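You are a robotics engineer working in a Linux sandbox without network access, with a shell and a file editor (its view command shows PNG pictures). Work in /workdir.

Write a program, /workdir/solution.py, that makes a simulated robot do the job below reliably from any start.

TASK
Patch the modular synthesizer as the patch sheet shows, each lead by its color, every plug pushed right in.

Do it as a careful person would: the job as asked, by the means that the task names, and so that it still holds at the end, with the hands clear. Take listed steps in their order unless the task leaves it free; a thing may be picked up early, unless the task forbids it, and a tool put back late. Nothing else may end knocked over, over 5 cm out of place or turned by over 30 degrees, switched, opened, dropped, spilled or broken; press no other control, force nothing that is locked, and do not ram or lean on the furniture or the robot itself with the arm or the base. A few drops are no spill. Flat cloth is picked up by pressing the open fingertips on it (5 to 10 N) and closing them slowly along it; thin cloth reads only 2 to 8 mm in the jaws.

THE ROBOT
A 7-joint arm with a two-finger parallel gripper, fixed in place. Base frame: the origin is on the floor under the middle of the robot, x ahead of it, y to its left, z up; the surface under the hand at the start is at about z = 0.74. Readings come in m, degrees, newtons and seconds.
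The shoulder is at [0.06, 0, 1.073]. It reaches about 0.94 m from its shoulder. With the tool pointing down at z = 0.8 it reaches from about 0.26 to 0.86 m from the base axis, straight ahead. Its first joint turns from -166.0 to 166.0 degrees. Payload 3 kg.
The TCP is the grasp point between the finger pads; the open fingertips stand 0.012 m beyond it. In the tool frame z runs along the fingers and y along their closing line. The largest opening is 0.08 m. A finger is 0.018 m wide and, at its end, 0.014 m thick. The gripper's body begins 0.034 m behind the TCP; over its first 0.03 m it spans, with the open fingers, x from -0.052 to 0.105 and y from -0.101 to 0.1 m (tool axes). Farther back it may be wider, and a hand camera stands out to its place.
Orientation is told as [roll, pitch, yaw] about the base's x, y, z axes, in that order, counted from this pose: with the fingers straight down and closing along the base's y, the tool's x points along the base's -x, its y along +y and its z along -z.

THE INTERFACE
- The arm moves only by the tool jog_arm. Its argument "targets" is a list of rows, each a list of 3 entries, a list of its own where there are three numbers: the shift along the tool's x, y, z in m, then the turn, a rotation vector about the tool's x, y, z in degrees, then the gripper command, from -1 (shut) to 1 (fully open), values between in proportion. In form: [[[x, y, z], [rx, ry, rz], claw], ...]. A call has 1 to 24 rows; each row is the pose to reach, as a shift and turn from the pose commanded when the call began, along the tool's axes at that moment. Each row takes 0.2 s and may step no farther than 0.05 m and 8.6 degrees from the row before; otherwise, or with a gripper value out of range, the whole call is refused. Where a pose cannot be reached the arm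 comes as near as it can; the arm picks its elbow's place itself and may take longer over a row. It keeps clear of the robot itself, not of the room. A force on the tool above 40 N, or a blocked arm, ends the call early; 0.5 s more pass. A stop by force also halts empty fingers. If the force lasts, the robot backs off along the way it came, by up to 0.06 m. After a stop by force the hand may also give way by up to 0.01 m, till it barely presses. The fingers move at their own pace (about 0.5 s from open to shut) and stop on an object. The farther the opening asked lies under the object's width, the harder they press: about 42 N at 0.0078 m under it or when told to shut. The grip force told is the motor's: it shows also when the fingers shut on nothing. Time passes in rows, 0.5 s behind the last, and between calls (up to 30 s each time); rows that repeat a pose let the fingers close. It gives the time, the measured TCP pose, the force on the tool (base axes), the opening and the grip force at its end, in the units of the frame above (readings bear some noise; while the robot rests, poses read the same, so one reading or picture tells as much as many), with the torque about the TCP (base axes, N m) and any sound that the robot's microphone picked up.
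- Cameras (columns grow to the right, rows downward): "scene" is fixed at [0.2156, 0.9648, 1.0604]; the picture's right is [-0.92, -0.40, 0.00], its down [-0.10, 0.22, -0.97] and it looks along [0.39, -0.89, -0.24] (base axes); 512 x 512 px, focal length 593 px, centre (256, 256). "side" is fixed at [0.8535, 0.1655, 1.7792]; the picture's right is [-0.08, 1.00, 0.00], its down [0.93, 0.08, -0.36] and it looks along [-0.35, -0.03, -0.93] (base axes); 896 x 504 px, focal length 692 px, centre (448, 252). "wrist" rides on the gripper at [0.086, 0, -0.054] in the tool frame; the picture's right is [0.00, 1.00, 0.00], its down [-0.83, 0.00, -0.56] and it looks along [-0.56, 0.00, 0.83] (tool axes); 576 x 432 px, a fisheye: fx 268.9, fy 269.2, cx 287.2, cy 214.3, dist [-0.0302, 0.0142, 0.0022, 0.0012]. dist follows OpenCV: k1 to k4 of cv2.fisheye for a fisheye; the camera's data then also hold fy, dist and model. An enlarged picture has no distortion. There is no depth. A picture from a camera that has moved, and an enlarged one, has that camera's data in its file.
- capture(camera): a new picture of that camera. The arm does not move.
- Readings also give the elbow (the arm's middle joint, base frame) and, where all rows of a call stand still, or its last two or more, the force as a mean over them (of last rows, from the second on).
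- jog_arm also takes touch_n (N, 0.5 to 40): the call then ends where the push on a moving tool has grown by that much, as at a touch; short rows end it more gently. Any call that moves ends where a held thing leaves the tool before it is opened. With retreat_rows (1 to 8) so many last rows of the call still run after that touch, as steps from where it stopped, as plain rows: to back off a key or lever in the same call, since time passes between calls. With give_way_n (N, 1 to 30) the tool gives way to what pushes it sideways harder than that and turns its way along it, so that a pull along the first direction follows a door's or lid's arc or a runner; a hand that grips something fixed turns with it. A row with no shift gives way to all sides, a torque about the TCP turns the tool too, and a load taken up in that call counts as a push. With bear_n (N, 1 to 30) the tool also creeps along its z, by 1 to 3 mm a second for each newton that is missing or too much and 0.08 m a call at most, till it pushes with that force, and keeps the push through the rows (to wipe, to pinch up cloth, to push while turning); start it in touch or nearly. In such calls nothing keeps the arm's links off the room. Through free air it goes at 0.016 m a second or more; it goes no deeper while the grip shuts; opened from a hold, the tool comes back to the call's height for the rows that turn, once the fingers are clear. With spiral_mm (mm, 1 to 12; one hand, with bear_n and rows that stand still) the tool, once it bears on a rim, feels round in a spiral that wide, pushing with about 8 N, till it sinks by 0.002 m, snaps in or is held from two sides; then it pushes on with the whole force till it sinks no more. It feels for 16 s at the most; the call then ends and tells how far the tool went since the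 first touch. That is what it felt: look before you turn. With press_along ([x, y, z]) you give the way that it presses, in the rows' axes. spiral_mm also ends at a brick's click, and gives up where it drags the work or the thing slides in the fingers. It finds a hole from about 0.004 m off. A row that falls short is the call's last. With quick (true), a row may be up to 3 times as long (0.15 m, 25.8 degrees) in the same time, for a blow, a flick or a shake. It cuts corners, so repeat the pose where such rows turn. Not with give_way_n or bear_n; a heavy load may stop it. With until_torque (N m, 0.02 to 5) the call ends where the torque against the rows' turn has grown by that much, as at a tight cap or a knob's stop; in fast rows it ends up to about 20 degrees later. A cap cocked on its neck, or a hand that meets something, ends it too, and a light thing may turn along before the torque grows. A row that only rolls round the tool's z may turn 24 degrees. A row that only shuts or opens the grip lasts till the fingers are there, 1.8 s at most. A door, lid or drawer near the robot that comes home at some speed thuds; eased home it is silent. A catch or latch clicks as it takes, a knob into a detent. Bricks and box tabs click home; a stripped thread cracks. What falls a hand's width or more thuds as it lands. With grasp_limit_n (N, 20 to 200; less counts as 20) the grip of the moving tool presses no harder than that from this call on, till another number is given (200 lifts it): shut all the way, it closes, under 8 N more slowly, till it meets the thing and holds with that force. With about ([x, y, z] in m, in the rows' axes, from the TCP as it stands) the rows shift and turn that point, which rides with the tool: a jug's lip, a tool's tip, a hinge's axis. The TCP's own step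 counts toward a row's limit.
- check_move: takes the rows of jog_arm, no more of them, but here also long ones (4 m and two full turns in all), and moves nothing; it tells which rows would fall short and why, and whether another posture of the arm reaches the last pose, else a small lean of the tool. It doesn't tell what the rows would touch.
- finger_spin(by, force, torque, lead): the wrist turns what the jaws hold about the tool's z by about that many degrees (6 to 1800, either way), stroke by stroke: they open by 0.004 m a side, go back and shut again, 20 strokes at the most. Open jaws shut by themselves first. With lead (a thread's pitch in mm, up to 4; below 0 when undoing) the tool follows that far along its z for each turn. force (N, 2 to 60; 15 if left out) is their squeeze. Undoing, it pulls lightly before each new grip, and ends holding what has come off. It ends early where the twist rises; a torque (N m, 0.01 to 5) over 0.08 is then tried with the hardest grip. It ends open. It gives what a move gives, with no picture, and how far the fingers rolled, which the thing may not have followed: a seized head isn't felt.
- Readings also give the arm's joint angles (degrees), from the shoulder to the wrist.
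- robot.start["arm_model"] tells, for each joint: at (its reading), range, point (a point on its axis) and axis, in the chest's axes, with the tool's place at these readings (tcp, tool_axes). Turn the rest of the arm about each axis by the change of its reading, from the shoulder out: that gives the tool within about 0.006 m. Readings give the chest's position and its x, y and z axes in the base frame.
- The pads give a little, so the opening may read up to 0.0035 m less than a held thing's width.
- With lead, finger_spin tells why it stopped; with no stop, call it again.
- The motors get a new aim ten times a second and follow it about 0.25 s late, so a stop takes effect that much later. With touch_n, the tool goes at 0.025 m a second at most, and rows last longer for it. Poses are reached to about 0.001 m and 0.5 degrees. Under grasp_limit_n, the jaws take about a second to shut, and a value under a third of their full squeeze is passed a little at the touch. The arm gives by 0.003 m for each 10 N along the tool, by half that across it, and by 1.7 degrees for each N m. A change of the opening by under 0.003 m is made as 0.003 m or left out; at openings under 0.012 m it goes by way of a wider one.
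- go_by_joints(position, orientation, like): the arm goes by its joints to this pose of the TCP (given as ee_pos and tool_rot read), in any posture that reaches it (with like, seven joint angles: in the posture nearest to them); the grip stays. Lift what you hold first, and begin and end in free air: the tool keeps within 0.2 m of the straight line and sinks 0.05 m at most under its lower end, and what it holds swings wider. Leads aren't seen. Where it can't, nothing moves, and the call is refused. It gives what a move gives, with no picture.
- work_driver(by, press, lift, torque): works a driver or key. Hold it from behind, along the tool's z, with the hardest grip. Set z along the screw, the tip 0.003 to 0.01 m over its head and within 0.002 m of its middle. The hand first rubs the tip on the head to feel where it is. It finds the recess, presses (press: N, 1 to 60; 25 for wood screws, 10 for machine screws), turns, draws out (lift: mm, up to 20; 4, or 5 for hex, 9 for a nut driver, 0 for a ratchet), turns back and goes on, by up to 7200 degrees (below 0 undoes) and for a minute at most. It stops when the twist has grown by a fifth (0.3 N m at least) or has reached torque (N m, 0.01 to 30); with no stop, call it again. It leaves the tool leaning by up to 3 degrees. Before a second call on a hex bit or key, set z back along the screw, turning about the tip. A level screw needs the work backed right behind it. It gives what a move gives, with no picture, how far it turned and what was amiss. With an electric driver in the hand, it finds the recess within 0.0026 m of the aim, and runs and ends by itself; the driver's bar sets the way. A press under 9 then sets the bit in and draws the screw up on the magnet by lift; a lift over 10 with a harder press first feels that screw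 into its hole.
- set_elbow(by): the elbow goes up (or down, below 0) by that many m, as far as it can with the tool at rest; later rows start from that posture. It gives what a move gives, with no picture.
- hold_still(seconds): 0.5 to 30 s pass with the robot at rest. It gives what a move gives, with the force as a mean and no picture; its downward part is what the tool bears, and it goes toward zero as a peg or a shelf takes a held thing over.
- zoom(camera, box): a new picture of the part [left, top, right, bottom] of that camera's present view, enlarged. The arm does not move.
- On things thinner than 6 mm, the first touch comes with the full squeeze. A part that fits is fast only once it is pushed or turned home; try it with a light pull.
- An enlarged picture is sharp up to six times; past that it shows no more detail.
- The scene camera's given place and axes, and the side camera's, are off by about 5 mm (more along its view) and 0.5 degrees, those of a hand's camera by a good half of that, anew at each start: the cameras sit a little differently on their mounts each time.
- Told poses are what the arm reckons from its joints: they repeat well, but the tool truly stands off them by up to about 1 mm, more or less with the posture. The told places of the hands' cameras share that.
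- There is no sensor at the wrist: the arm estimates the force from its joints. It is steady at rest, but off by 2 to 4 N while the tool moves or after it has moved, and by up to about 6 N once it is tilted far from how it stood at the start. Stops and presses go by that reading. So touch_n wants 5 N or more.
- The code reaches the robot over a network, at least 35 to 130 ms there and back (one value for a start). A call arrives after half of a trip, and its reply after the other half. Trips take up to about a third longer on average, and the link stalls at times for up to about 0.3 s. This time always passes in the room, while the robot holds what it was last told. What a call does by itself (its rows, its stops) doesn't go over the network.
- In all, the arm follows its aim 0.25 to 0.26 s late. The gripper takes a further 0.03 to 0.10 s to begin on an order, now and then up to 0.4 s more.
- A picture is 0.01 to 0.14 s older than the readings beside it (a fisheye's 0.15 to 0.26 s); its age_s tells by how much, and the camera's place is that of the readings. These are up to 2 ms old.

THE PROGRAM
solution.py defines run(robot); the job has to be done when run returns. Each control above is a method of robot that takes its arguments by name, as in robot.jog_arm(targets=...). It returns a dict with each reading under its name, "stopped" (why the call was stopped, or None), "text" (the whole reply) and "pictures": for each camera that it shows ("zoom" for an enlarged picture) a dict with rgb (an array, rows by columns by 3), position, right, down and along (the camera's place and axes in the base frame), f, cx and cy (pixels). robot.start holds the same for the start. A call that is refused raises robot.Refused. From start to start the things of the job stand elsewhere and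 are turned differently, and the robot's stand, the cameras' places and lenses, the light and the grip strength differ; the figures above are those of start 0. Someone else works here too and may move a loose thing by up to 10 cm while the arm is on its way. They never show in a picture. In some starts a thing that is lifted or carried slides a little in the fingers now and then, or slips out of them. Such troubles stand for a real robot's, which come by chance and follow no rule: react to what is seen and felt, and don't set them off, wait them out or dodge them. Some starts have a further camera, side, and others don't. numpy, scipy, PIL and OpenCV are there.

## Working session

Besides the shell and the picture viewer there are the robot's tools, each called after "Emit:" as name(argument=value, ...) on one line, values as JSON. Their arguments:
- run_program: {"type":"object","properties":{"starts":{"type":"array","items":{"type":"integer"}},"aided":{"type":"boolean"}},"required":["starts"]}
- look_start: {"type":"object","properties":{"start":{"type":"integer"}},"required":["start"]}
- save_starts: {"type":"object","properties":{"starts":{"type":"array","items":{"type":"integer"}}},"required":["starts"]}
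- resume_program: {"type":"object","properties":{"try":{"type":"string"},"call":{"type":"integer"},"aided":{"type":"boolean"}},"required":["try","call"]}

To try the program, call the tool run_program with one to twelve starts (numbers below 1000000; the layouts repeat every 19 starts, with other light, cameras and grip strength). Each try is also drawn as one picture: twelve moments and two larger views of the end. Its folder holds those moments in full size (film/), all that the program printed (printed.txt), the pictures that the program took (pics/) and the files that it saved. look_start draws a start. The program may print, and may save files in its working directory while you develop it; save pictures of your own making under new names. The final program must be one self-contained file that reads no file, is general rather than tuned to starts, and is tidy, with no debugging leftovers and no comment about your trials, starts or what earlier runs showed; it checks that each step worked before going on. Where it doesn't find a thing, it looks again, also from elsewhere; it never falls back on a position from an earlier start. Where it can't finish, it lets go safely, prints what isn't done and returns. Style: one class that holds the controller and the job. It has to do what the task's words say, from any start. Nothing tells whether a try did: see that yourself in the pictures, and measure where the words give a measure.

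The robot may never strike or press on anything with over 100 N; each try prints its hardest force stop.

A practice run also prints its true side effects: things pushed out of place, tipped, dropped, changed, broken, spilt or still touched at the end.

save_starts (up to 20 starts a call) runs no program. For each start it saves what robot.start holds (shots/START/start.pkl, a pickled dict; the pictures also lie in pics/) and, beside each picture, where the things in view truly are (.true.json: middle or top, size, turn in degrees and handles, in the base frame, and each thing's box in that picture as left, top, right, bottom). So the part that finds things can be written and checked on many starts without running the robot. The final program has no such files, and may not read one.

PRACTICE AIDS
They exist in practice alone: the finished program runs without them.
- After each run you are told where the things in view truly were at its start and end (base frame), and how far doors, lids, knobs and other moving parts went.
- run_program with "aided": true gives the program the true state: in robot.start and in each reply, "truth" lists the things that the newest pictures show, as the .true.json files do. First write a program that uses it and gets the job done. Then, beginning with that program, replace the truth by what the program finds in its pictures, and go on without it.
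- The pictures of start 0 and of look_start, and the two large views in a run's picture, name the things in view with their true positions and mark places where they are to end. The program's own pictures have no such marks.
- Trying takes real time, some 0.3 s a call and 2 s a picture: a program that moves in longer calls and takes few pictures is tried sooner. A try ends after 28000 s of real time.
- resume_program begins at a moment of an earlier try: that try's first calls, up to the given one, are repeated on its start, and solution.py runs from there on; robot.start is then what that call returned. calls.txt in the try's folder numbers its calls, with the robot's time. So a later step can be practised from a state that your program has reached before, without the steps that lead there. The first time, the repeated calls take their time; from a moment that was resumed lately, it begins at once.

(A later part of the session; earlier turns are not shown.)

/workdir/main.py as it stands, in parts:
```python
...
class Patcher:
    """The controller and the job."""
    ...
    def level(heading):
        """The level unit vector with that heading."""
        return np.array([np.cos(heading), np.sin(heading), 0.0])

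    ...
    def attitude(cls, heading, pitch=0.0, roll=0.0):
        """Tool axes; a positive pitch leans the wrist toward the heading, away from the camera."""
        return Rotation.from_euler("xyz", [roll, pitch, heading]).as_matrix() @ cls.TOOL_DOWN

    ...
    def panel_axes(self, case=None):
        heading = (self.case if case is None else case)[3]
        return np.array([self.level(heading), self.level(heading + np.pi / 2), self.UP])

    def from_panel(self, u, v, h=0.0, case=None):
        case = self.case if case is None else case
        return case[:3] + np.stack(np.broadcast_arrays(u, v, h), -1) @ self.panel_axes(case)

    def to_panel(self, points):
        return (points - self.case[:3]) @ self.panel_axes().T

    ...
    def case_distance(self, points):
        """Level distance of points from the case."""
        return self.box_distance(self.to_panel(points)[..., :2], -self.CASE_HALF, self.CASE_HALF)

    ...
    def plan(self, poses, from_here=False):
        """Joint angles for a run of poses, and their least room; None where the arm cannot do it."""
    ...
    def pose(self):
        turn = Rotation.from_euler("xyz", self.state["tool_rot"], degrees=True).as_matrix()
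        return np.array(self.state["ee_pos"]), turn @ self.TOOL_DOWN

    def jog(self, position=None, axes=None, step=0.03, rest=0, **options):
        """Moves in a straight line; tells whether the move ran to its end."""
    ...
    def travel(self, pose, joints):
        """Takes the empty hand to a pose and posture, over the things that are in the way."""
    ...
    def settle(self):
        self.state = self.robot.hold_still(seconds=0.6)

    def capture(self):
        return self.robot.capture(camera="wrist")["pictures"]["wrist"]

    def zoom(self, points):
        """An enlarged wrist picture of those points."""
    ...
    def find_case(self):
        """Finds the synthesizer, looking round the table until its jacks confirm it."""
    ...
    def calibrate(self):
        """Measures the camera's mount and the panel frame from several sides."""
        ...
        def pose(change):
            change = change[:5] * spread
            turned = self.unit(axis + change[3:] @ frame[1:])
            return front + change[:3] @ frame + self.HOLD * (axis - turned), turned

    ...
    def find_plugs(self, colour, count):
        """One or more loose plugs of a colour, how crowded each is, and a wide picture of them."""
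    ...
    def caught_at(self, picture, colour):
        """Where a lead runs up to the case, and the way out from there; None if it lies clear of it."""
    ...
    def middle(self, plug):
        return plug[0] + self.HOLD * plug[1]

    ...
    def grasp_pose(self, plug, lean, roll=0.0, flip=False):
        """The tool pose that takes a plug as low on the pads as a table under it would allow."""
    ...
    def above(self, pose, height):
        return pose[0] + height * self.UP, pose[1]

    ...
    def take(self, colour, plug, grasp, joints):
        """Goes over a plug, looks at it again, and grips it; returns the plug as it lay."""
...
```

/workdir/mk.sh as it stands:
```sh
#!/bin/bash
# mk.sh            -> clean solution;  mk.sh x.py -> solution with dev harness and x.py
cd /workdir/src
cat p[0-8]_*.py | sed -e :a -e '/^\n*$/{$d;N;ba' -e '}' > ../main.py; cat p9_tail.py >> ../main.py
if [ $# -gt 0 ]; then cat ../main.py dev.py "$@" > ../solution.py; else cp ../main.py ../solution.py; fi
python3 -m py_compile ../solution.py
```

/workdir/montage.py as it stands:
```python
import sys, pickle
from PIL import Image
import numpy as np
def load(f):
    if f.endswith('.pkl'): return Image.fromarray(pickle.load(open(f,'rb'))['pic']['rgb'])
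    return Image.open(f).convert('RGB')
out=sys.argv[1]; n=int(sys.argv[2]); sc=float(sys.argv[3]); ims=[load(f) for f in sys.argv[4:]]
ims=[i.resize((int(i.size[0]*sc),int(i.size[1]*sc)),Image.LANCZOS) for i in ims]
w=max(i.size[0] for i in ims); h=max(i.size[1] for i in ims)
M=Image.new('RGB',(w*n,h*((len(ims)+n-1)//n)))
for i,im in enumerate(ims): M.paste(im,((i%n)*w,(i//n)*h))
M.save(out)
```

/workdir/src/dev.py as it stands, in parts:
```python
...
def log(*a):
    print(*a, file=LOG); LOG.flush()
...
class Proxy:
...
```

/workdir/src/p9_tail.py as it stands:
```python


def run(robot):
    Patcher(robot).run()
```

View /workdir/view/m.png

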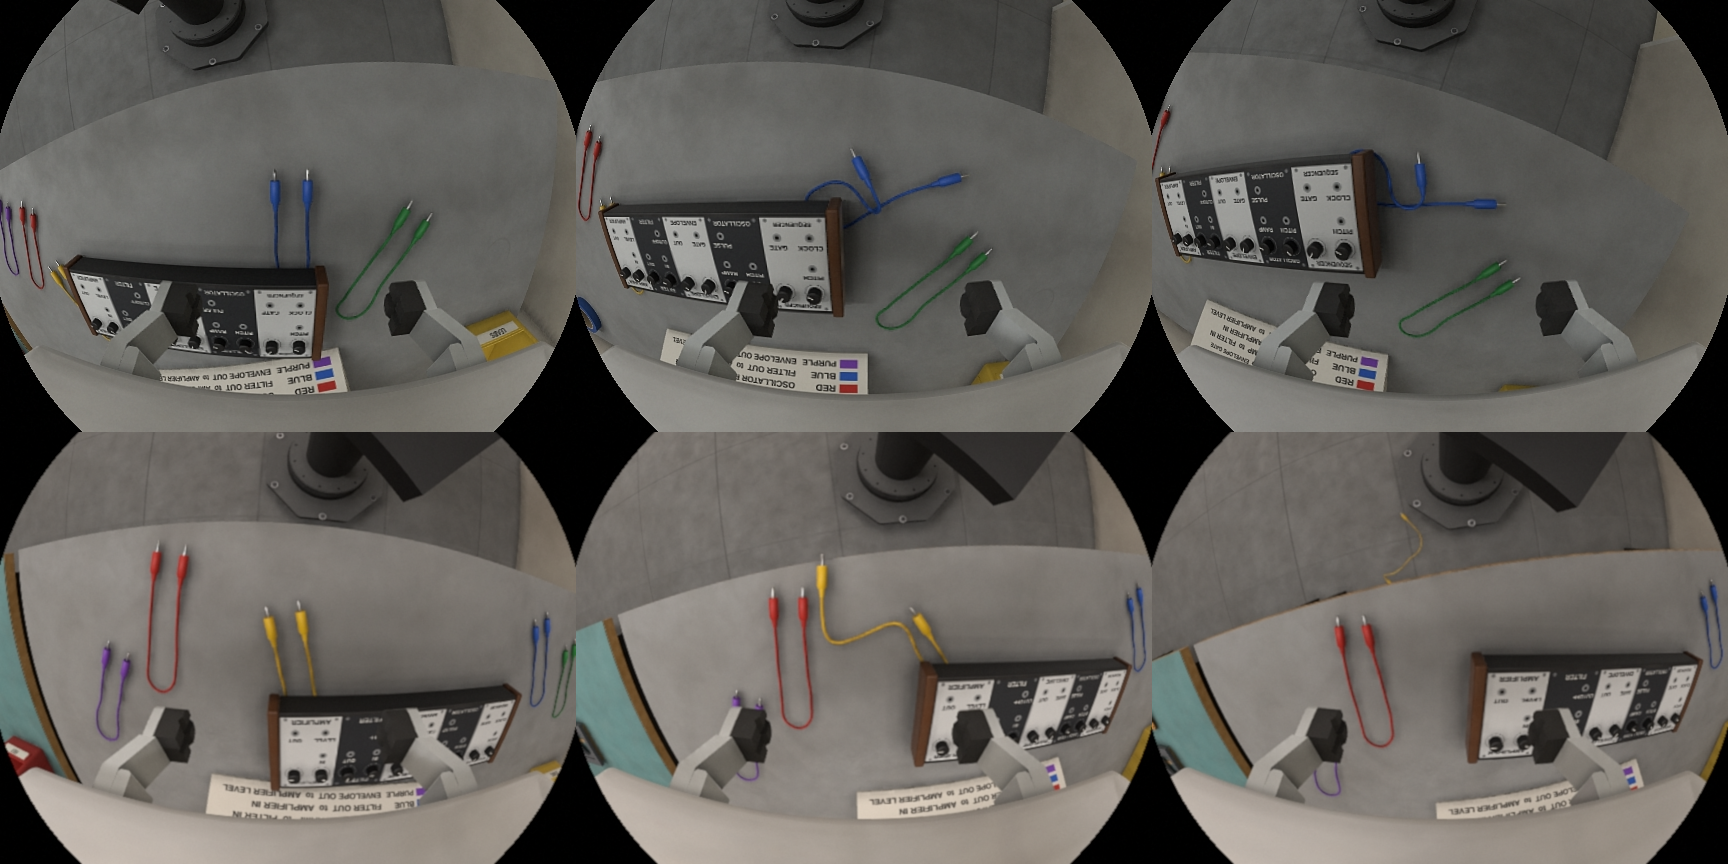

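```bash
cd /workdir; cat > src/x3.py <<'E'

def run(robot):
    s = Patcher(Proxy(robot))
    s.find_case(); s.calibrate()
    log([t for t in s.robot.truth if 'synth' in t['name']])
    for v, turn in ((-0.16, 0), (0.16, 0), (-0.2, 0.9), (0.2, -0.9)):
        for pitch in (-0.8, -0.7, -0.6, -0.5):
            axes = s.attitude(s.case[3] + turn, pitch)
            target = s.from_panel(-0.074, v, -0.045)
            pos = target - 0.05 * s.level(s.case[3] + turn) + 0.02 * s.UP
            c, room = s.plan([(pos + 0.1 * s.UP, axes), (pos, axes)])
            if room > 0.05:
                s.travel((pos + 0.1 * s.UP, axes), c[0]); s.jog(pos, step=0.01, touch_n=8); s.settle()
                p = s.zoom(target + np.outer((-0.05, 0.05), s.panel_axes()[1]))
                cv2.imwrite(f'low_{v}_{turn}.png', p['rgb'][..., ::-1])
                s.jog(pos + 0.1 * s.UP)
                break
    for cam in ('scene', 'side'):
        if cam in robot.start['pictures']:
            P = robot.start['pictures'][cam]
            for v in (-0.17, 0.17):
                d = s.from_panel(-0.05, v, -0.04) - np.array(P['position'])
                x = P['cx'] + P['f'] * (d @ P['right']) / (d @ P['along']); y = P['cy'] + P['f'] * (d @ P['down']) / (d @ P['along'])
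                try:
                    p = robot.zoom(camera=cam, box=[int(x - 50), int(y - 50), int(x + 50), int(y + 50)])['pictures']['zoom']
                    cv2.imwrite(f'low_{cam}_{v}.png', p['rgb'][..., ::-1])
                except Exception as e: log(e)
E
./mk.sh x3.py
```

```text
(no output)
```

Emit:
run_program(starts=[11], aided=true)

```text
start 11: the program ran to its end; ended at 74 s after 59 calls; force stops 0; side effects: none; picture: runs/016_start11/film.png
truly, at the start (base frame, m): yellow patch lead middle [0.674, 0.4, 0.743]; yellow patch plug middle [0.61, 0.313, 0.746], turned -27.0 degrees; yellow patch plug middle [0.644, 0.296, 0.746], turned -27.0 degrees; green patch lead middle [0.282, 0.741, 0.743]; green patch plug middle [0.174, 0.741, 0.746], turned -80.0 degrees; green patch plug middle [0.181, 0.703, 0.746], turned -80.0 degrees; red patch lead middle [0.664, 0.225, 0.743]; red patch plug middle [0.556, 0.215, 0.746], turned -75.0 degrees; red patch plug middle [0.566, 0.179, 0.746], turned -75.0 degrees; blue patch lead middle [0.325, 0.633, 0.743]; blue patch plug middle [0.229, 0.582, 0.746], turned -52.0 degrees; blue patch plug middle [0.253, 0.552, 0.746], turned -52.0 degrees; purple patch lead middle [0.71, 0.133, 0.743]; purple patch plug middle [0.602, 0.128, 0.746], turned -77.0 degrees; purple patch plug middle [0.61, 0.091, 0.746], turned -77.0 degrees
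truly, at the end (base frame, m): yellow patch lead middle [0.674, 0.4, 0.743]; yellow patch plug middle [0.61, 0.313, 0.746], turned -27.0 degrees; yellow patch plug middle [0.644, 0.296, 0.746], turned -27.0 degrees; green patch lead middle [0.282, 0.741, 0.743]; green patch plug middle [0.174, 0.741, 0.746], turned -80.0 degrees; green patch plug middle [0.181, 0.703, 0.746], turned -80.0 degrees; red patch lead middle [0.664, 0.225, 0.743]; red patch plug middle [0.556, 0.215, 0.746], turned -75.0 degrees; red patch plug middle [0.567, 0.178, 0.746], turned -74.0 degrees; blue patch lead middle [0.325, 0.633, 0.743]; blue patch plug middle [0.229, 0.582, 0.746], turned -52.0 degrees; blue patch plug middle [0.253, 0.552, 0.746], turned -52.0 degrees; purple patch lead middle [0.71, 0.133, 0.743]; purple patch plug middle [0.602, 0.128, 0.746], turned -77.0 degrees; purple patch plug middle [0.61, 0.091, 0.746], turned -77.0 degrees; modular synthesizer middle [0.478, 0.546, 0.77], turned -53.0 degrees
```

```bash
cd /workdir; grep synth runs/016_start11/log.txt | cut -c1-400; ls runs/016_start11/low*; python3 montage.py view/m.png 4 0.8 runs/016_start11/low*
```

```text
[{'name': 'modular synthesizer', 'centre': [0.478, 0.546, 0.77], 'size': [0.41, 0.148, 0.06], 'yaw': -53.0, 'tilt': 0, 'foot_top_z': [0.74, 0.801]}]
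runs/016_start11/low_-0.16_0.png
runs/016_start11/low_-0.2_0.9.png
runs/016_start11/low_0.16_0.png
runs/016_start11/low_0.2_-0.9.png
runs/016_start11/low_scene_-0.17.png
runs/016_start11/low_scene_0.17.png
runs/016_start11/low_side_-0.17.png
runs/016_start11/low_side_0.17.png
```

View /workdir/view/m.png

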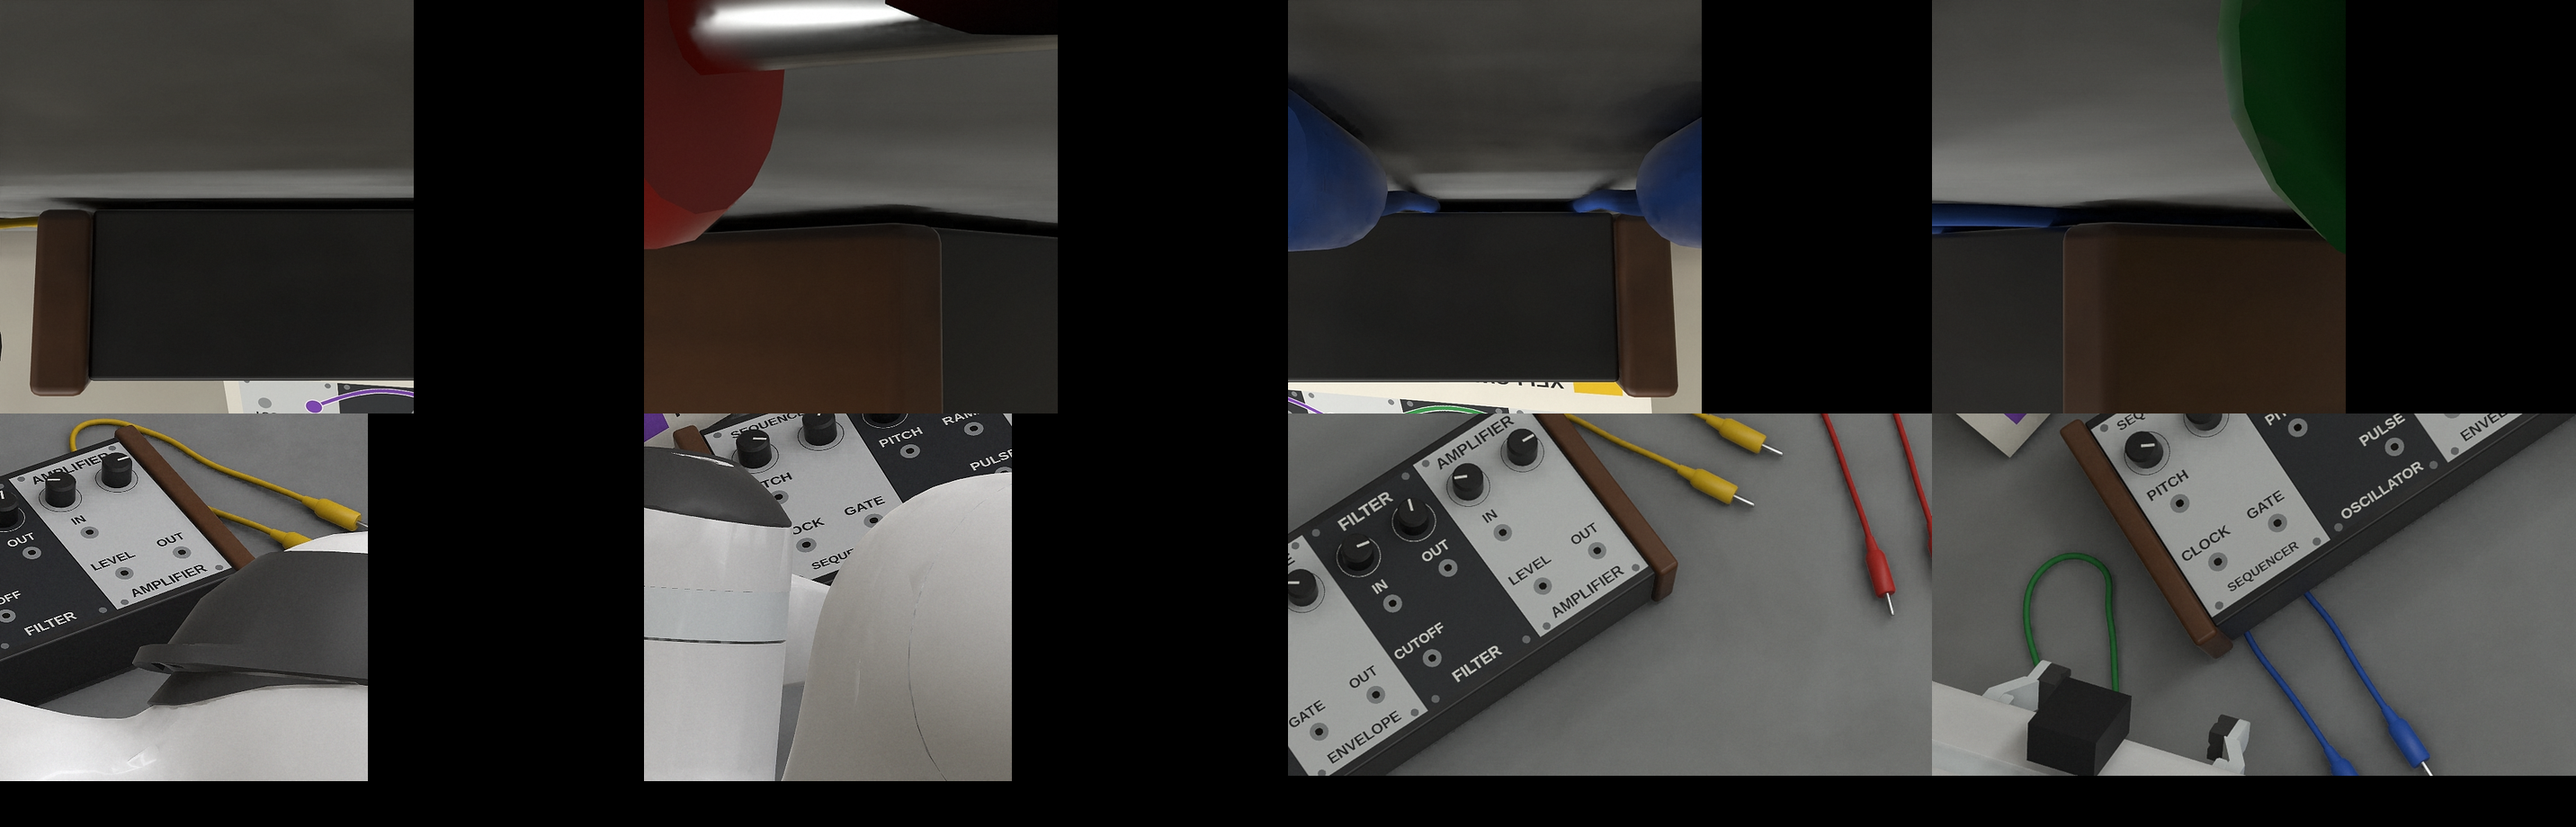

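```bash
cd /workdir; cat > src/x3.py <<'E'

def synth(s):
    s.robot.capture(camera='scene')
    t = [t for t in s.robot.truth if 'synth' in t['name']]
    return t and (np.round(s.to_panel(np.array(t[0]['centre'])) * 1000).astype(int).tolist(), round(t[0]['yaw'] + 90 - np.degrees(s.case[3])), t[0]['tilt'])
def run(robot):
    s = Patcher(Proxy(robot))
    s.find_case(); s.calibrate()
    T = [t for t in robot.start['truth'] + s.robot.truth if 'lead' in t['name']]
    t = min(T, key=lambda t: s.case_distance(np.array(t['centre'])) + 0.3 * max(0, s.to_panel(np.array(t['centre']))[0]))
    colour = t['name'].split()[0]
    s.last_seen[colour] = np.array(t['centre']) - 0.1 * s.panel_axes()[0]
    plugs, crowding, picture = s.find_plugs(colour, 2)
    pinch, outward = s.caught_at(picture, colour)
    plug = max(plugs, key=lambda p: abs(s.to_panel(s.middle(p))[1]))
    g = s.grasp_pose(plug, 0.0)
    over = np.r_[(pinch + 0.02 * outward)[:2], s.table_z + 0.075]
    course, room = s.plan([s.above(g, s.OVER), g, (over, g[1]), (over + 0.25 * s.UP, g[1])])
    s.take(colour, plug, (0.0,), course[0])
    s.jog(s.pose[0] + 0.03 * s.UP); s.jog(over, step=0.01)
    for k in range(14):
        ok = s.jog(over + 0.02 * (k + 1) * s.UP, step=0.004, rest=2, touch_n=22)
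        sy = synth(s)
        T = [t for t in s.robot.truth if t['name'] == colour + ' patch plug']
        log('UP', round(s.pose[0][2] - s.table_z, 3), s.state['wrist_force'], s.state['opening'], sy, [(np.round(s.to_panel(np.array(t['centre'])) * 1000).astype(int).tolist(), 90 - t.get('tilt', 0)) for t in T])
        if not ok or np.linalg.norm(s.state['wrist_force']) > 25: break
E
./mk.sh x3.py
```

```text
(no output)
```

Emit:
run_program(starts=[8,11,12,17], aided=true)

```text
start 8: the program ran to its end; ended at 92 s after 84 calls; force stops 0; side effects: synth yellow lead b is still touched; picture: runs/017_start8/film.png
truly, at the start (base frame, m): yellow patch lead middle [0.455, 0.323, 0.743]; yellow patch plug middle [0.386, 0.241, 0.746], turned -30.0 degrees; yellow patch plug middle [0.418, 0.222, 0.746], turned -30.0 degrees; green patch lead middle [0.021, 0.753, 0.743]; green patch plug middle [-0.034, 0.66, 0.746], turned -21.0 degrees; green patch plug middle [0.002, 0.646, 0.746], turned -21.0 degrees; red patch lead middle [0.542, 0.142, 0.743]; red patch plug middle [0.445, 0.095, 0.746], turned -54.0 degrees; red patch plug middle [0.467, 0.064, 0.746], turned -54.0 degrees; blue patch lead middle [0.091, 0.626, 0.743]; blue patch plug middle [0.042, 0.529, 0.746], turned -17.0 degrees; blue patch plug middle [0.079, 0.518, 0.746], turned -17.0 degrees; purple patch lead middle [0.723, 0.143, 0.743]; purple patch plug middle [0.617, 0.123, 0.746], turned -69.0 degrees; purple patch plug middle [0.63, 0.088, 0.746], turned -69.0 degrees; modular synthesizer middle [0.376, 0.479, 0.77], turned -42.0 degrees
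truly, at the end (base frame, m): yellow patch lead middle [0.403, 0.311, 0.9]; yellow patch plug middle [0.359, 0.367, 0.746], turned -173.0 degrees; yellow patch plug middle [0.43, 0.294, 1.084], turned -30.0 degrees; green patch lead middle [0.021, 0.753, 0.743]; green patch plug middle [-0.034, 0.66, 0.746], turned -21.0 degrees; green patch plug middle [0.002, 0.646, 0.746], turned -21.0 degrees; red patch lead middle [0.542, 0.142, 0.743]; red patch plug middle [0.445, 0.095, 0.746], turned -54.0 degrees; red patch plug middle [0.467, 0.064, 0.746], turned -54.0 degrees; blue patch lead middle [0.091, 0.626, 0.743]; blue patch plug middle [0.042, 0.529, 0.746], turned -17.0 degrees; blue patch plug middle [0.079, 0.518, 0.746], turned -17.0 degrees; purple patch lead middle [0.723, 0.143, 0.743]; purple patch plug middle [0.617, 0.123, 0.746], turned -69.0 degrees; purple patch plug middle [0.63, 0.088, 0.746], turned -69.0 degrees; modular synthesizer middle [0.351, 0.467, 0.775], turned -51.0 degrees

start 11: the program ran to its end; ended at 82 s after 82 calls; force stops 0; side effects: synth blue lead a is still touched; picture: runs/017_start11/film.png
truly, at the start (base frame, m): yellow patch lead middle [0.674, 0.4, 0.743]; yellow patch plug middle [0.61, 0.313, 0.746], turned -27.0 degrees; yellow patch plug middle [0.644, 0.296, 0.746], turned -27.0 degrees; green patch lead middle [0.282, 0.741, 0.743]; green patch plug middle [0.174, 0.741, 0.746], turned -80.0 degrees; green patch plug middle [0.181, 0.703, 0.746], turned -80.0 degrees; red patch lead middle [0.664, 0.225, 0.743]; red patch plug middle [0.556, 0.215, 0.746], turned -75.0 degrees; red patch plug middle [0.566, 0.179, 0.746], turned -75.0 degrees; blue patch lead middle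 [0.325, 0.633, 0.743]; blue patch plug middle [0.229, 0.582, 0.746], turned -52.0 degrees; blue patch plug middle [0.253, 0.552, 0.746], turned -52.0 degrees; purple patch lead middle [0.71, 0.133, 0.743]; purple patch plug middle [0.602, 0.128, 0.746], turned -77.0 degrees; purple patch plug middle [0.61, 0.091, 0.746], turned -77.0 degrees
truly, at the end (base frame, m): yellow patch lead middle [0.674, 0.4, 0.743]; yellow patch plug middle [0.61, 0.313, 0.746], turned -27.0 degrees; yellow patch plug middle [0.644, 0.296, 0.746], turned -27.0 degrees; green patch lead middle [0.282, 0.741, 0.743]; green patch plug middle [0.174, 0.741, 0.746], turned -80.0 degrees; green patch plug middle [0.181, 0.703, 0.746], turned -80.0 degrees; red patch lead middle [0.664, 0.225, 0.743]; red patch plug middle [0.556, 0.215, 0.746], turned -75.0 degrees; red patch plug middle [0.566, 0.179, 0.746], turned -75.0 degrees; blue patch lead middle [0.298, 0.616, 0.895]; blue patch plug middle [0.299, 0.613, 1.088], turned -53.0 degrees; blue patch plug middle [0.352, 0.616, 0.746], turned 75.0 degrees; purple patch lead middle [0.71, 0.133, 0.743]; purple patch plug middle [0.602, 0.128, 0.746], turned -77.0 degrees; purple patch plug middle [0.61, 0.091, 0.746], turned -77.0 degrees; modular synthesizer middle [0.472, 0.536, 0.775], turned -49.0 degrees

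start 12: the program ran to its end; ended at 84 s after 80 calls; force stops 0; side effects: synth tipped; synth blue lead a is still touched; picture: runs/017_start12/film.png
truly, at the start (base frame, m): yellow patch lead middle [0.692, 0.234, 0.743]; yellow patch plug middle [0.59, 0.201, 0.746], turned -62.0 degrees; yellow patch plug middle [0.607, 0.167, 0.746], turned -62.0 degrees; green patch lead middle [0.159, 0.773, 0.743]; green patch plug middle [0.108, 0.678, 0.746], turned -18.0 degrees; green patch plug middle [0.144, 0.666, 0.746], turned -18.0 degrees; red patch lead middle [0.768, 0.196, 0.743]; red patch plug middle [0.669, 0.152, 0.746], turned -55.0 degrees; red patch plug middle [0.692, 0.121, 0.746], turned -56.0 degrees; blue patch lead middle [0.251, 0.508, 0.743]; blue patch plug middle [0.183, 0.424, 0.746], turned -29.0 degrees; blue patch plug middle [0.216, 0.405, 0.746], turned -29.0 degrees; purple patch lead middle [0.687, 0.102, 0.743]; purple patch plug middle [0.604, 0.033, 0.746], turned -40.0 degrees; purple patch plug middle [0.633, 0.009, 0.746], turned -40.0 degrees
truly, at the end (base frame, m): yellow patch lead middle [0.692, 0.234, 0.743]; yellow patch plug middle [0.59, 0.201, 0.746], turned -62.0 degrees; yellow patch plug middle [0.607, 0.167, 0.746], turned -62.0 degrees; green patch lead middle [0.159, 0.773, 0.743]; green patch plug middle [0.108, 0.678, 0.746], turned -18.0 degrees; green patch plug middle [0.144, 0.666, 0.746], turned -18.0 degrees; red patch lead middle [0.768, 0.196, 0.743]; red patch plug middle [0.669, 0.152, 0.746], turned -55.0 degrees; red patch plug middle [0.692, 0.121, 0.746], turned -56.0 degrees; blue patch lead middle [0.289, 0.53, 0.924]; blue patch plug middle [0.237,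 0.489, 1.088], turned -29.0 degrees; blue patch plug middle [0.339, 0.479, 0.761], turned 146.0 degrees; purple patch lead middle [0.687, 0.102, 0.743]; purple patch plug middle [0.604, 0.033, 0.746], turned -40.0 degrees; purple patch plug middle [0.633, 0.009, 0.746], turned -40.0 degrees; modular synthesizer middle [0.458, 0.454, 0.819], turned -46.0 degrees

start 17: the program ran to its end; ended at 79 s after 74 calls; force stops 0; side effects: none; picture: runs/017_start17/film.png
truly, at the start (base frame, m): yellow patch lead middle [0.631, 0.44, 0.743]; yellow patch plug middle [0.583, 0.343, 0.746], turned -16.0 degrees; yellow patch plug middle [0.62, 0.333, 0.746], turned -16.0 degrees; green patch lead middle [0.225, 0.797, 0.743]; green patch plug middle [0.117, 0.802, 0.746], turned -83.0 degrees; green patch plug middle [0.122, 0.764, 0.746], turned -83.0 degrees; red patch lead middle [0.609, 0.293, 0.743]; red patch plug middle [0.518, 0.231, 0.746], turned -28.0 degrees; red patch plug middle [0.551, 0.214, 0.746], turned -28.0 degrees; blue patch lead middle [0.251, 0.624, 0.743]; blue patch plug middle [0.165, 0.559, 0.746], turned -43.0 degrees; blue patch plug middle [0.192, 0.533, 0.746], turned -43.0 degrees; purple patch lead middle [0.787, 0.319, 0.743]; purple patch plug middle [0.699, 0.256, 0.746], turned -44.0 degrees; purple patch plug middle [0.727, 0.229, 0.746], turned -44.0 degrees; modular synthesizer middle [0.414, 0.563, 0.77], turned -39.0 degrees
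truly, at the end (base frame, m): yellow patch lead middle [0.631, 0.44, 0.743]; yellow patch plug middle [0.583, 0.343, 0.746], turned -16.0 degrees; yellow patch plug middle [0.62, 0.333, 0.746], turned -16.0 degrees; green patch lead middle [0.225, 0.797, 0.743]; green patch plug middle [0.117, 0.802, 0.746], turned -83.0 degrees; green patch plug middle [0.122, 0.764, 0.746], turned -83.0 degrees; red patch lead middle [0.609, 0.293, 0.743]; red patch plug middle [0.518, 0.231, 0.746], turned -28.0 degrees; red patch plug middle [0.551, 0.214, 0.746], turned -28.0 degrees; blue patch lead middle [0.248, 0.632, 0.766]; blue patch plug middle [0.217, 0.743, 0.748], turned 11.0 degrees; blue patch plug middle [0.233, 0.526, 0.746], turned -28.0 degrees; purple patch lead middle [0.787, 0.319, 0.743]; purple patch plug middle [0.699, 0.256, 0.746], turned -44.0 degrees; purple patch plug middle [0.727, 0.229, 0.746], turned -44.0 degrees; modular synthesizer middle [0.414, 0.563, 0.77], turned -39.0 degrees
```

```bash
cd /workdir; for n in 8 11 12 17; do echo == $n; grep '^UP\|^caught\|^take' runs/017_start$n/log.txt | tr -d "(),'" | cut -c1-120; done
```

```text
== 8
caught_at [-0.076 -0.161 -0.041] [-1.0 0.0 0.0] 
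take yellow [0.0] [-159 -201 -41] hd11 tl0 err[0.9 -0.2 -0.1] T0 
UP 0.096 [1.2 -0.9 -9.0] 0.0107 [1 0 -17] 1 0 [[-172 -165 -41] 0 [-99 -162 41] -1]
UP 0.114 [2.0 -0.5 -12.9] 0.0107 [1 0 -16] 1 1 [[-169 -162 -41] 0 [-101 -162 59] -3]
UP 0.136 [1.2 -0.2 -12.9] 0.0107 [1 0 -17] 1 0 [[-168 -161 -41] 0 [-99 -162 81] -4]
UP 0.156 [0.8 0.3 -12.4] 0.0105 [1 0 -17] 1 0 [[-171 -159 -41] 0 [-101 -163 100] -9]
UP 0.175 [1.7 -0.2 -11.3] 0.0105 [1 0 -17] 1 0 [[-177 -152 -41] 0 [-101 -162 119] -18]
UP 0.195 [1.3 -0.4 -13.1] 0.0105 [1 0 -17] 1 0 [[-176 -149 -41] 0 [-101 -162 137] -54]
UP 0.215 [0.2 -0.1 -12.4] 0.0105 [-1 1 -17] 0 0 [[-156 -103 -41] 0 [-102 -163 158] -59]
UP 0.235 [0.0 -0.9 -15.3] 0.0105 [2 1 -9] -1 8 [[-144 -78 -41] 0 [-102 -162 178] -60]
UP 0.254 [0.2 0.3 -16.9] 0.0105 [-1 4 -1] -3 16 [[-141 -58 -40] 7 [-101 -163 197] -63]
UP 0.275 [0.2 1.3 -15.7] 0.0105 [5 4 9] -3 25 [[-131 -54 -38] 16 [-102 -163 218] -63]
UP 0.295 [0.3 1.7 -14.5] 0.0105 [11 5 17] -4 34 [[-121 -53 -37] 20 [-102 -162 238] -63]
UP 0.319 [0.6 0.2 0.5] 0.0105 [-26 11 -12] -9 5 [[-95 -61 -41] 2 [-102 -163 262] -63]
UP 0.331 [0.4 -1.5 -0.4] 0.0105 [-26 11 -12] -9 5 [[-95 -61 -41] 2 [-101 -163 273] -63]
UP 0.355 [-0.4 -0.8 -1.7] 0.0105 [-26 11 -12] -9 5 [[-95 -61 -41] 2 [-103 -163 297] -63]
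== 11
caught_at [-0.075 0.161 -0.041] [-1.0 -0.0 0.0] 
take blue [0.0] [-171 179 -41] hd0 tl0 err[0.2 -0.0 0.3] T0 
UP 0.093 [-0.6 2.0 -7.9] 0.0109 [0 -1 -17] 0 0 [[-101 161 38] 0 [-176 140 -41] 0]
UP 0.114 [-0.2 0.4 -6.8] 0.0108 [3 0 -17] -1 0 [[-100 160 59] -4 [-175 141 -41] 0]
UP 0.138 [-0.3 0.5 -7.5] 0.0109 [3 0 -17] -1 0 [[-100 160 83] -44 [-175 141 -41] 0]
UP 0.154 [1.5 2.5 -12.1] 0.0108 [1 0 -17] 0 0 [[-101 161 99] -54 [-176 140 -41] 0]
UP 0.175 [2.4 0.1 -12.4] 0.0109 [-1 -1 -17] 0 0 [[-101 161 120] -56 [-174 137 -41] 0]
UP 0.195 [-0.9 2.7 -10.5] 0.0109 [-1 -1 -17] 0 0 [[-101 161 140] -57 [-175 137 -41] 0]
UP 0.215 [0.4 1.9 -11.9] 0.0111 [-2 -2 -17] 1 0 [[-102 160 159] -65 [-161 113 -41] 0]
UP 0.235 [0.7 3.1 -10.9] 0.0111 [-4 -2 -17] 1 0 [[-102 160 179] -67 [-138 86 -40] -1]
UP 0.254 [1.8 2.0 -12.0] 0.0111 [-7 -3 -16] 2 1 [[-102 161 198] -72 [-113 75 -39] -7]
UP 0.275 [-0.9 1.7 -13.4] 0.0111 [-9 -4 -16] 3 1 [[-102 160 217] -76 [-105 85 -39] -8]
UP 0.295 [0.1 2.5 -11.5] 0.0111 [-8 -5 -13] 3 4 [[-102 161 238] -76 [-100 93 -41] 2]
UP 0.316 [1.4 1.4 -11.2] 0.0111 [-8 -4 -12] 3 5 [[-102 161 259] -76 [-64 99 -41] 0]
UP 0.335 [2.2 1.1 -11.8] 0.0111 [-8 -4 -12] 3 5 [[-102 161 278] -76 [-60 119 -41] 0]
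UP 0.358 [2.5 -0.8 -0.3] 0.0111 [-11 -5 -12] 4 2 [[-102 161 301] -76 [-58 131 -41] 1]
== 12
caught_at [-0.076 0.166 -0.041] [-1.0 -0.0 0.0] 
take blue [0.0] [-180 148 -41] hd23 tl0 err[0.2 -0.2 1.1] T0 
UP 0.094 [0.1 0.4 -2.5] 0.0107 [1 0 -16] 0 0 [[-101 165 41] 0 [-169 110 -40] 0]
UP 0.113 [-1.3 2.0 -8.9] 0.0107 [2 -1 -16] 0 0 [[-101 163 60] 0 [-169 111 -40] 0]
UP 0.136 [-0.5 1.1 -7.8] 0.0107 [6 1 -16] -2 0 [[-101 165 82] 0 [-168 110 -40] 0]
UP 0.154 [-0.6 0.7 -7.9] 0.0107 [8 2 -16] -2 0 [[-101 163 101] 0 [-166 111 -40] 0]
UP 0.174 [0.6 1.4 -10.6] 0.0107 [9 2 -16] -3 0 [[-102 164 121] -1 [-156 110 -40] 0]
UP 0.198 [-0.7 0.3 -12.0] 0.0107 [6 2 -16] -2 0 [[-102 164 144] -3 [-134 97 -40] 0]
UP 0.215 [0.1 0.2 -12.2] 0.0107 [4 1 -16] -1 0 [[-101 163 161] -4 [-119 87 -40] -2]
UP 0.235 [-0.6 1.0 -15.0] 0.0107 [2 0 -14] 0 2 [[-102 164 181] -6 [-87 74 -40] 0]
UP 0.255 [-1.2 -0.1 -13.7] 0.0107 [5 -1 -5] 1 11 [[-101 163 201] -6 [-78 65 -39] 5]
UP 0.275 [-0.7 0.0 -15.4] 0.0107 [9 -1 4] 1 19 [[-101 163 221] -7 [-71 62 -37] 14]
UP 0.295 [0.2 0.5 -14.9] 0.0107 [16 -2 13] 2 28 [[-100 164 241] -7 [-62 65 -37] 19]
UP 0.315 [-0.1 1.2 -13.4] 0.0107 [24 -2 21] 2 38 [[-101 163 261] -7 [-53 70 -33] 29]
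UP 0.335 [0.9 1.0 -11.8] 0.0107 [32 -2 28] 4 49 [[-100 164 282] -7 [-45 76 -30] 38]
UP 0.356 [3.4 0.7 -10.0] 0.0107 [51 -1 33] 6 70 [[-101 163 302] -7 [-27 92 -25] 53]
== 17
caught_at [-0.075 0.164 -0.041] [-1.0 -0.0 0.0] 
take blue [0.0] [-154 191 -41] hd-4 tl0 err[-1.1 0.2 0.0] T0 
UP 0.098 [-2.2 1.4 -6.4] 0.0109 [0 0 -17] 0 0 [[-102 163 43] -39 [-163 154 -41] 0]
UP 0.115 [-0.5 3.1 -8.4] 0.0109 [0 0 -17] 0 0 [[-102 165 59] -53 [-163 154 -41] 0]
UP 0.135 [-1.1 2.2 -8.3] 0.0109 [0 0 -17] 0 0 [[-103 164 79] -54 [-163 154 -41] 0]
UP 0.155 [-1.6 2.4 -10.4] 0.0109 [0 0 -17] 0 0 [[-103 164 99] -57 [-163 154 -41] 0]
UP 0.174 [-2.3 2.2 -11.4] 0.0109 [0 0 -17] 0 0 [[-103 164 118] -62 [-163 154 -41] 0]
UP 0.195 [-1.3 1.9 -11.5] 0.0109 [0 0 -17] 0 0 [[-103 164 138] -65 [-163 154 -41] 0]
UP 0.215 [0.6 1.8 -10.2] 0.0109 [0 0 -17] 0 0 [[-103 165 158] -68 [-163 154 -41] 0]
UP 0.234 [1.2 1.9 -15.3] 0.0109 [0 0 -17] 0 0 [[-103 165 177] -72 [-160 151 -41] 0]
UP 0.254 [0.6 3.4 -17.6] 0.0109 [0 0 -17] 0 0 [[-103 164 189] -80 [-145 122 -41] 0]
UP 0.273 [-1.1 0.6 2.9] 0.0 [0 0 -17] 0 0 [[16 266 -39] 10 [-143 117 -41] 0]
```

```bash
cd /workdir; ls runs/017_start12/film runs/017_start12/pics | tail -42 | tr '\n' ' '; cat > src/x4.py <<'E'

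def run(robot):
    s = Patcher(Proxy(robot)) if 'arm_model' in robot.start else None
    for cam in ('scene', 'side'):
        try: P = robot.capture(camera=cam)['pictures'][cam]
        except Exception as e: continue
        d = np.array([0.39, 0.46, 0.83]) - np.array(P['position'])
        x = P['cx'] + P['f'] * (d @ P['right']) / (d @ P['along']); y = P['cy'] + P['f'] * (d @ P['down']) / (d @ P['along'])
        h = P['f'] * 0.26 / (d @ P['along'])
        p = robot.zoom(camera=cam, box=[int(max(0, x - h)), int(max(0, y - h)), int(x + h), int(min(y + h, 500))])['pictures']['zoom']
        cv2.imwrite(f'u_{cam}.png', p['rgb'][..., ::-1])
    p = robot.capture(camera='wrist')['pictures']['wrist']; cv2.imwrite('u_wrist.png', p['rgb'][..., ::-1])
    pickle.dump(p, open('w.pkl', 'wb'))
    p = robot.zoom(camera='wrist', box=[150, 150, 430, 430])['pictures']['zoom']; cv2.imwrite('u_wz.png', p['rgb'][..., ::-1])
    pickle.dump(p, open('wz.pkl', 'wb'))
E
./mk.sh x4.py
```

```text
034_zoom.json 034_zoom.png 037_zoom.json 037_zoom.png 041_zoom.json 041_zoom.png 045_zoom.json 045_zoom.png 048_zoom.json 048_zoom.png 053_zoom.json 053_zoom.png 057_zoom.json 057_zoom.png 063_scene.json 063_scene.png 065_scene.json 065_scene.png 067_scene.json 067_scene.png 069_scene.json 069_scene.png 071_scene.json 071_scene.png 073_scene.json 073_scene.png 075_scene.json 075_scene.png 077_scene.json 077_scene.png 079_scene.json 079_scene.png 081_scene.json 081_scene.png 083_scene.json 083_scene.png 085_scene.json 085_scene.png 087_scene.json 087_scene.png 089_scene.json 089_scene.png 
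```

View /workdir/runs/017_start12/film.png

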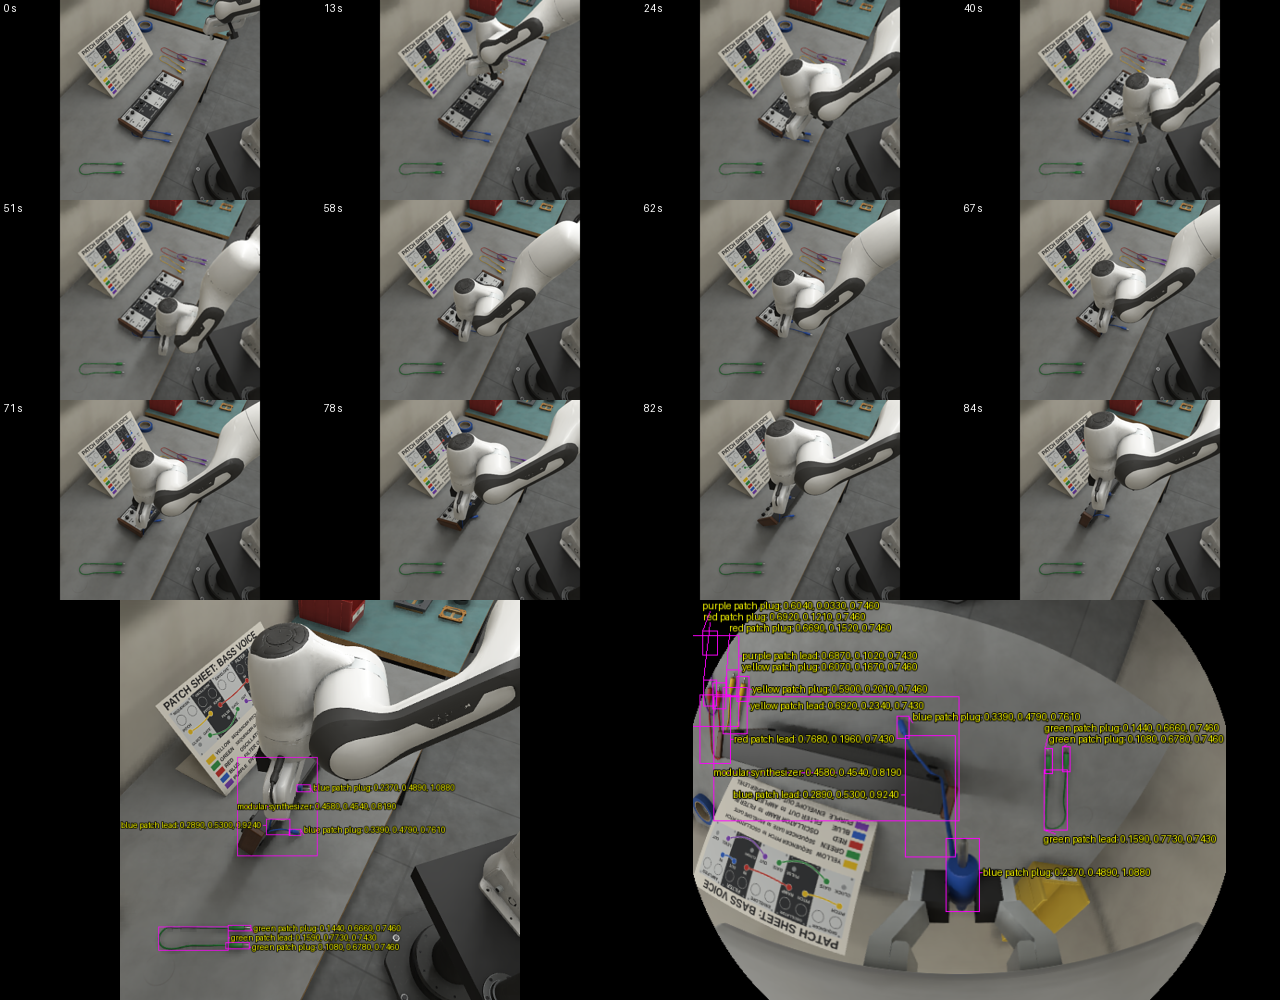

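Emit:
resume_program(try="017_start12", call=80, aided=true)

```text
start 12: the program crashed; ended at 84 s after 0 calls; force stops 0; side effects: synth tipped; synth blue lead a is still touched; picture: runs/018_start12/film.png
truly, at the start (base frame, m): yellow patch lead middle [0.692, 0.234, 0.743]; yellow patch plug middle [0.59, 0.201, 0.746], turned -62.0 degrees; yellow patch plug middle [0.607, 0.167, 0.746], turned -62.0 degrees; green patch lead middle [0.159, 0.773, 0.743]; green patch plug middle [0.108, 0.678, 0.746], turned -18.0 degrees; green patch plug middle [0.144, 0.666, 0.746], turned -18.0 degrees; red patch lead middle [0.768, 0.196, 0.743]; red patch plug middle [0.669, 0.152, 0.746], turned -55.0 degrees; red patch plug middle [0.692, 0.121, 0.746], turned -56.0 degrees; blue patch lead middle [0.251, 0.508, 0.743]; blue patch plug middle [0.183, 0.424, 0.746], turned -29.0 degrees; blue patch plug middle [0.216, 0.405, 0.746], turned -29.0 degrees; purple patch lead middle [0.687, 0.102, 0.743]; purple patch plug middle [0.604, 0.033, 0.746], turned -40.0 degrees; purple patch plug middle [0.633, 0.009, 0.746], turned -40.0 degrees
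truly, at the end (base frame, m): yellow patch lead middle [0.692, 0.234, 0.743]; yellow patch plug middle [0.59, 0.201, 0.746], turned -62.0 degrees; yellow patch plug middle [0.607, 0.167, 0.746], turned -62.0 degrees; green patch lead middle [0.159, 0.773, 0.743]; green patch plug middle [0.108, 0.678, 0.746], turned -18.0 degrees; green patch plug middle [0.144, 0.666, 0.746], turned -18.0 degrees; red patch lead middle [0.768, 0.196, 0.743]; red patch plug middle [0.669, 0.152, 0.746], turned -55.0 degrees; red patch plug middle [0.692, 0.121, 0.746], turned -56.0 degrees; blue patch lead middle [0.289, 0.53, 0.924]; blue patch plug middle [0.237, 0.489, 1.088], turned -29.0 degrees; blue patch plug middle [0.339, 0.479, 0.761], turned 146.0 degrees; purple patch lead middle [0.687, 0.102, 0.743]; purple patch plug middle [0.604, 0.033, 0.746], turned -40.0 degrees; purple patch plug middle [0.633, 0.009, 0.746], turned -40.0 degrees; modular synthesizer middle [0.458, 0.454, 0.819], turned -46.0 degrees
Traceback (most recent call last):
  File "solution.py", line 1259, in run
    s = Patcher(Proxy(robot)) if 'arm_model' in robot.start else None
        ~~~~~~~^^^^^^^^^^^^^^
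  File "solution.py", line 73, in __init__
    self.lens = robot.start["pictures"]["wrist"]
                ~~~~~~~~~~~~~~~~~~~~~~~^^^^^^^^^
KeyError: 'wrist'
```

```bash
cd /workdir; d=$(ls -d runs/018*); ls $d; python3 - $d <<'E'
import cv2,sys,glob,numpy as np
ims=[]
for f in ['u_wz','u_scene','u_side']:
    im=cv2.imread(f'{sys.argv[1]}/{f}.png')
    if im is None: continue
    im=(255*(im/255.)**0.5).astype(np.uint8); ims.append(cv2.resize(im,(int(im.shape[1]*700/im.shape[0]),700)))
cv2.imwrite('view/m.png',np.hstack(ims))
E
```

```text
calls.txt
film
film.png
log.txt
pics
printed.txt
solution.py[ WARN:0@0.007] global loadsave.cpp:275 findDecoder imread_('runs/018_start12/u_wz.png'): can't open/read file: check file path/integrity
[ WARN:0@0.008] global loadsave.cpp:275 findDecoder imread_('runs/018_start12/u_scene.png'): can't open/read file: check file path/integrity
[ WARN:0@0.008] global loadsave.cpp:275 findDecoder imread_('runs/018_start12/u_side.png'): can't open/read file: check file path/integrity
Traceback (most recent call last):
  File "<stdin>", line 7, in <module>
ValueError: need at least one array to concatenate
```

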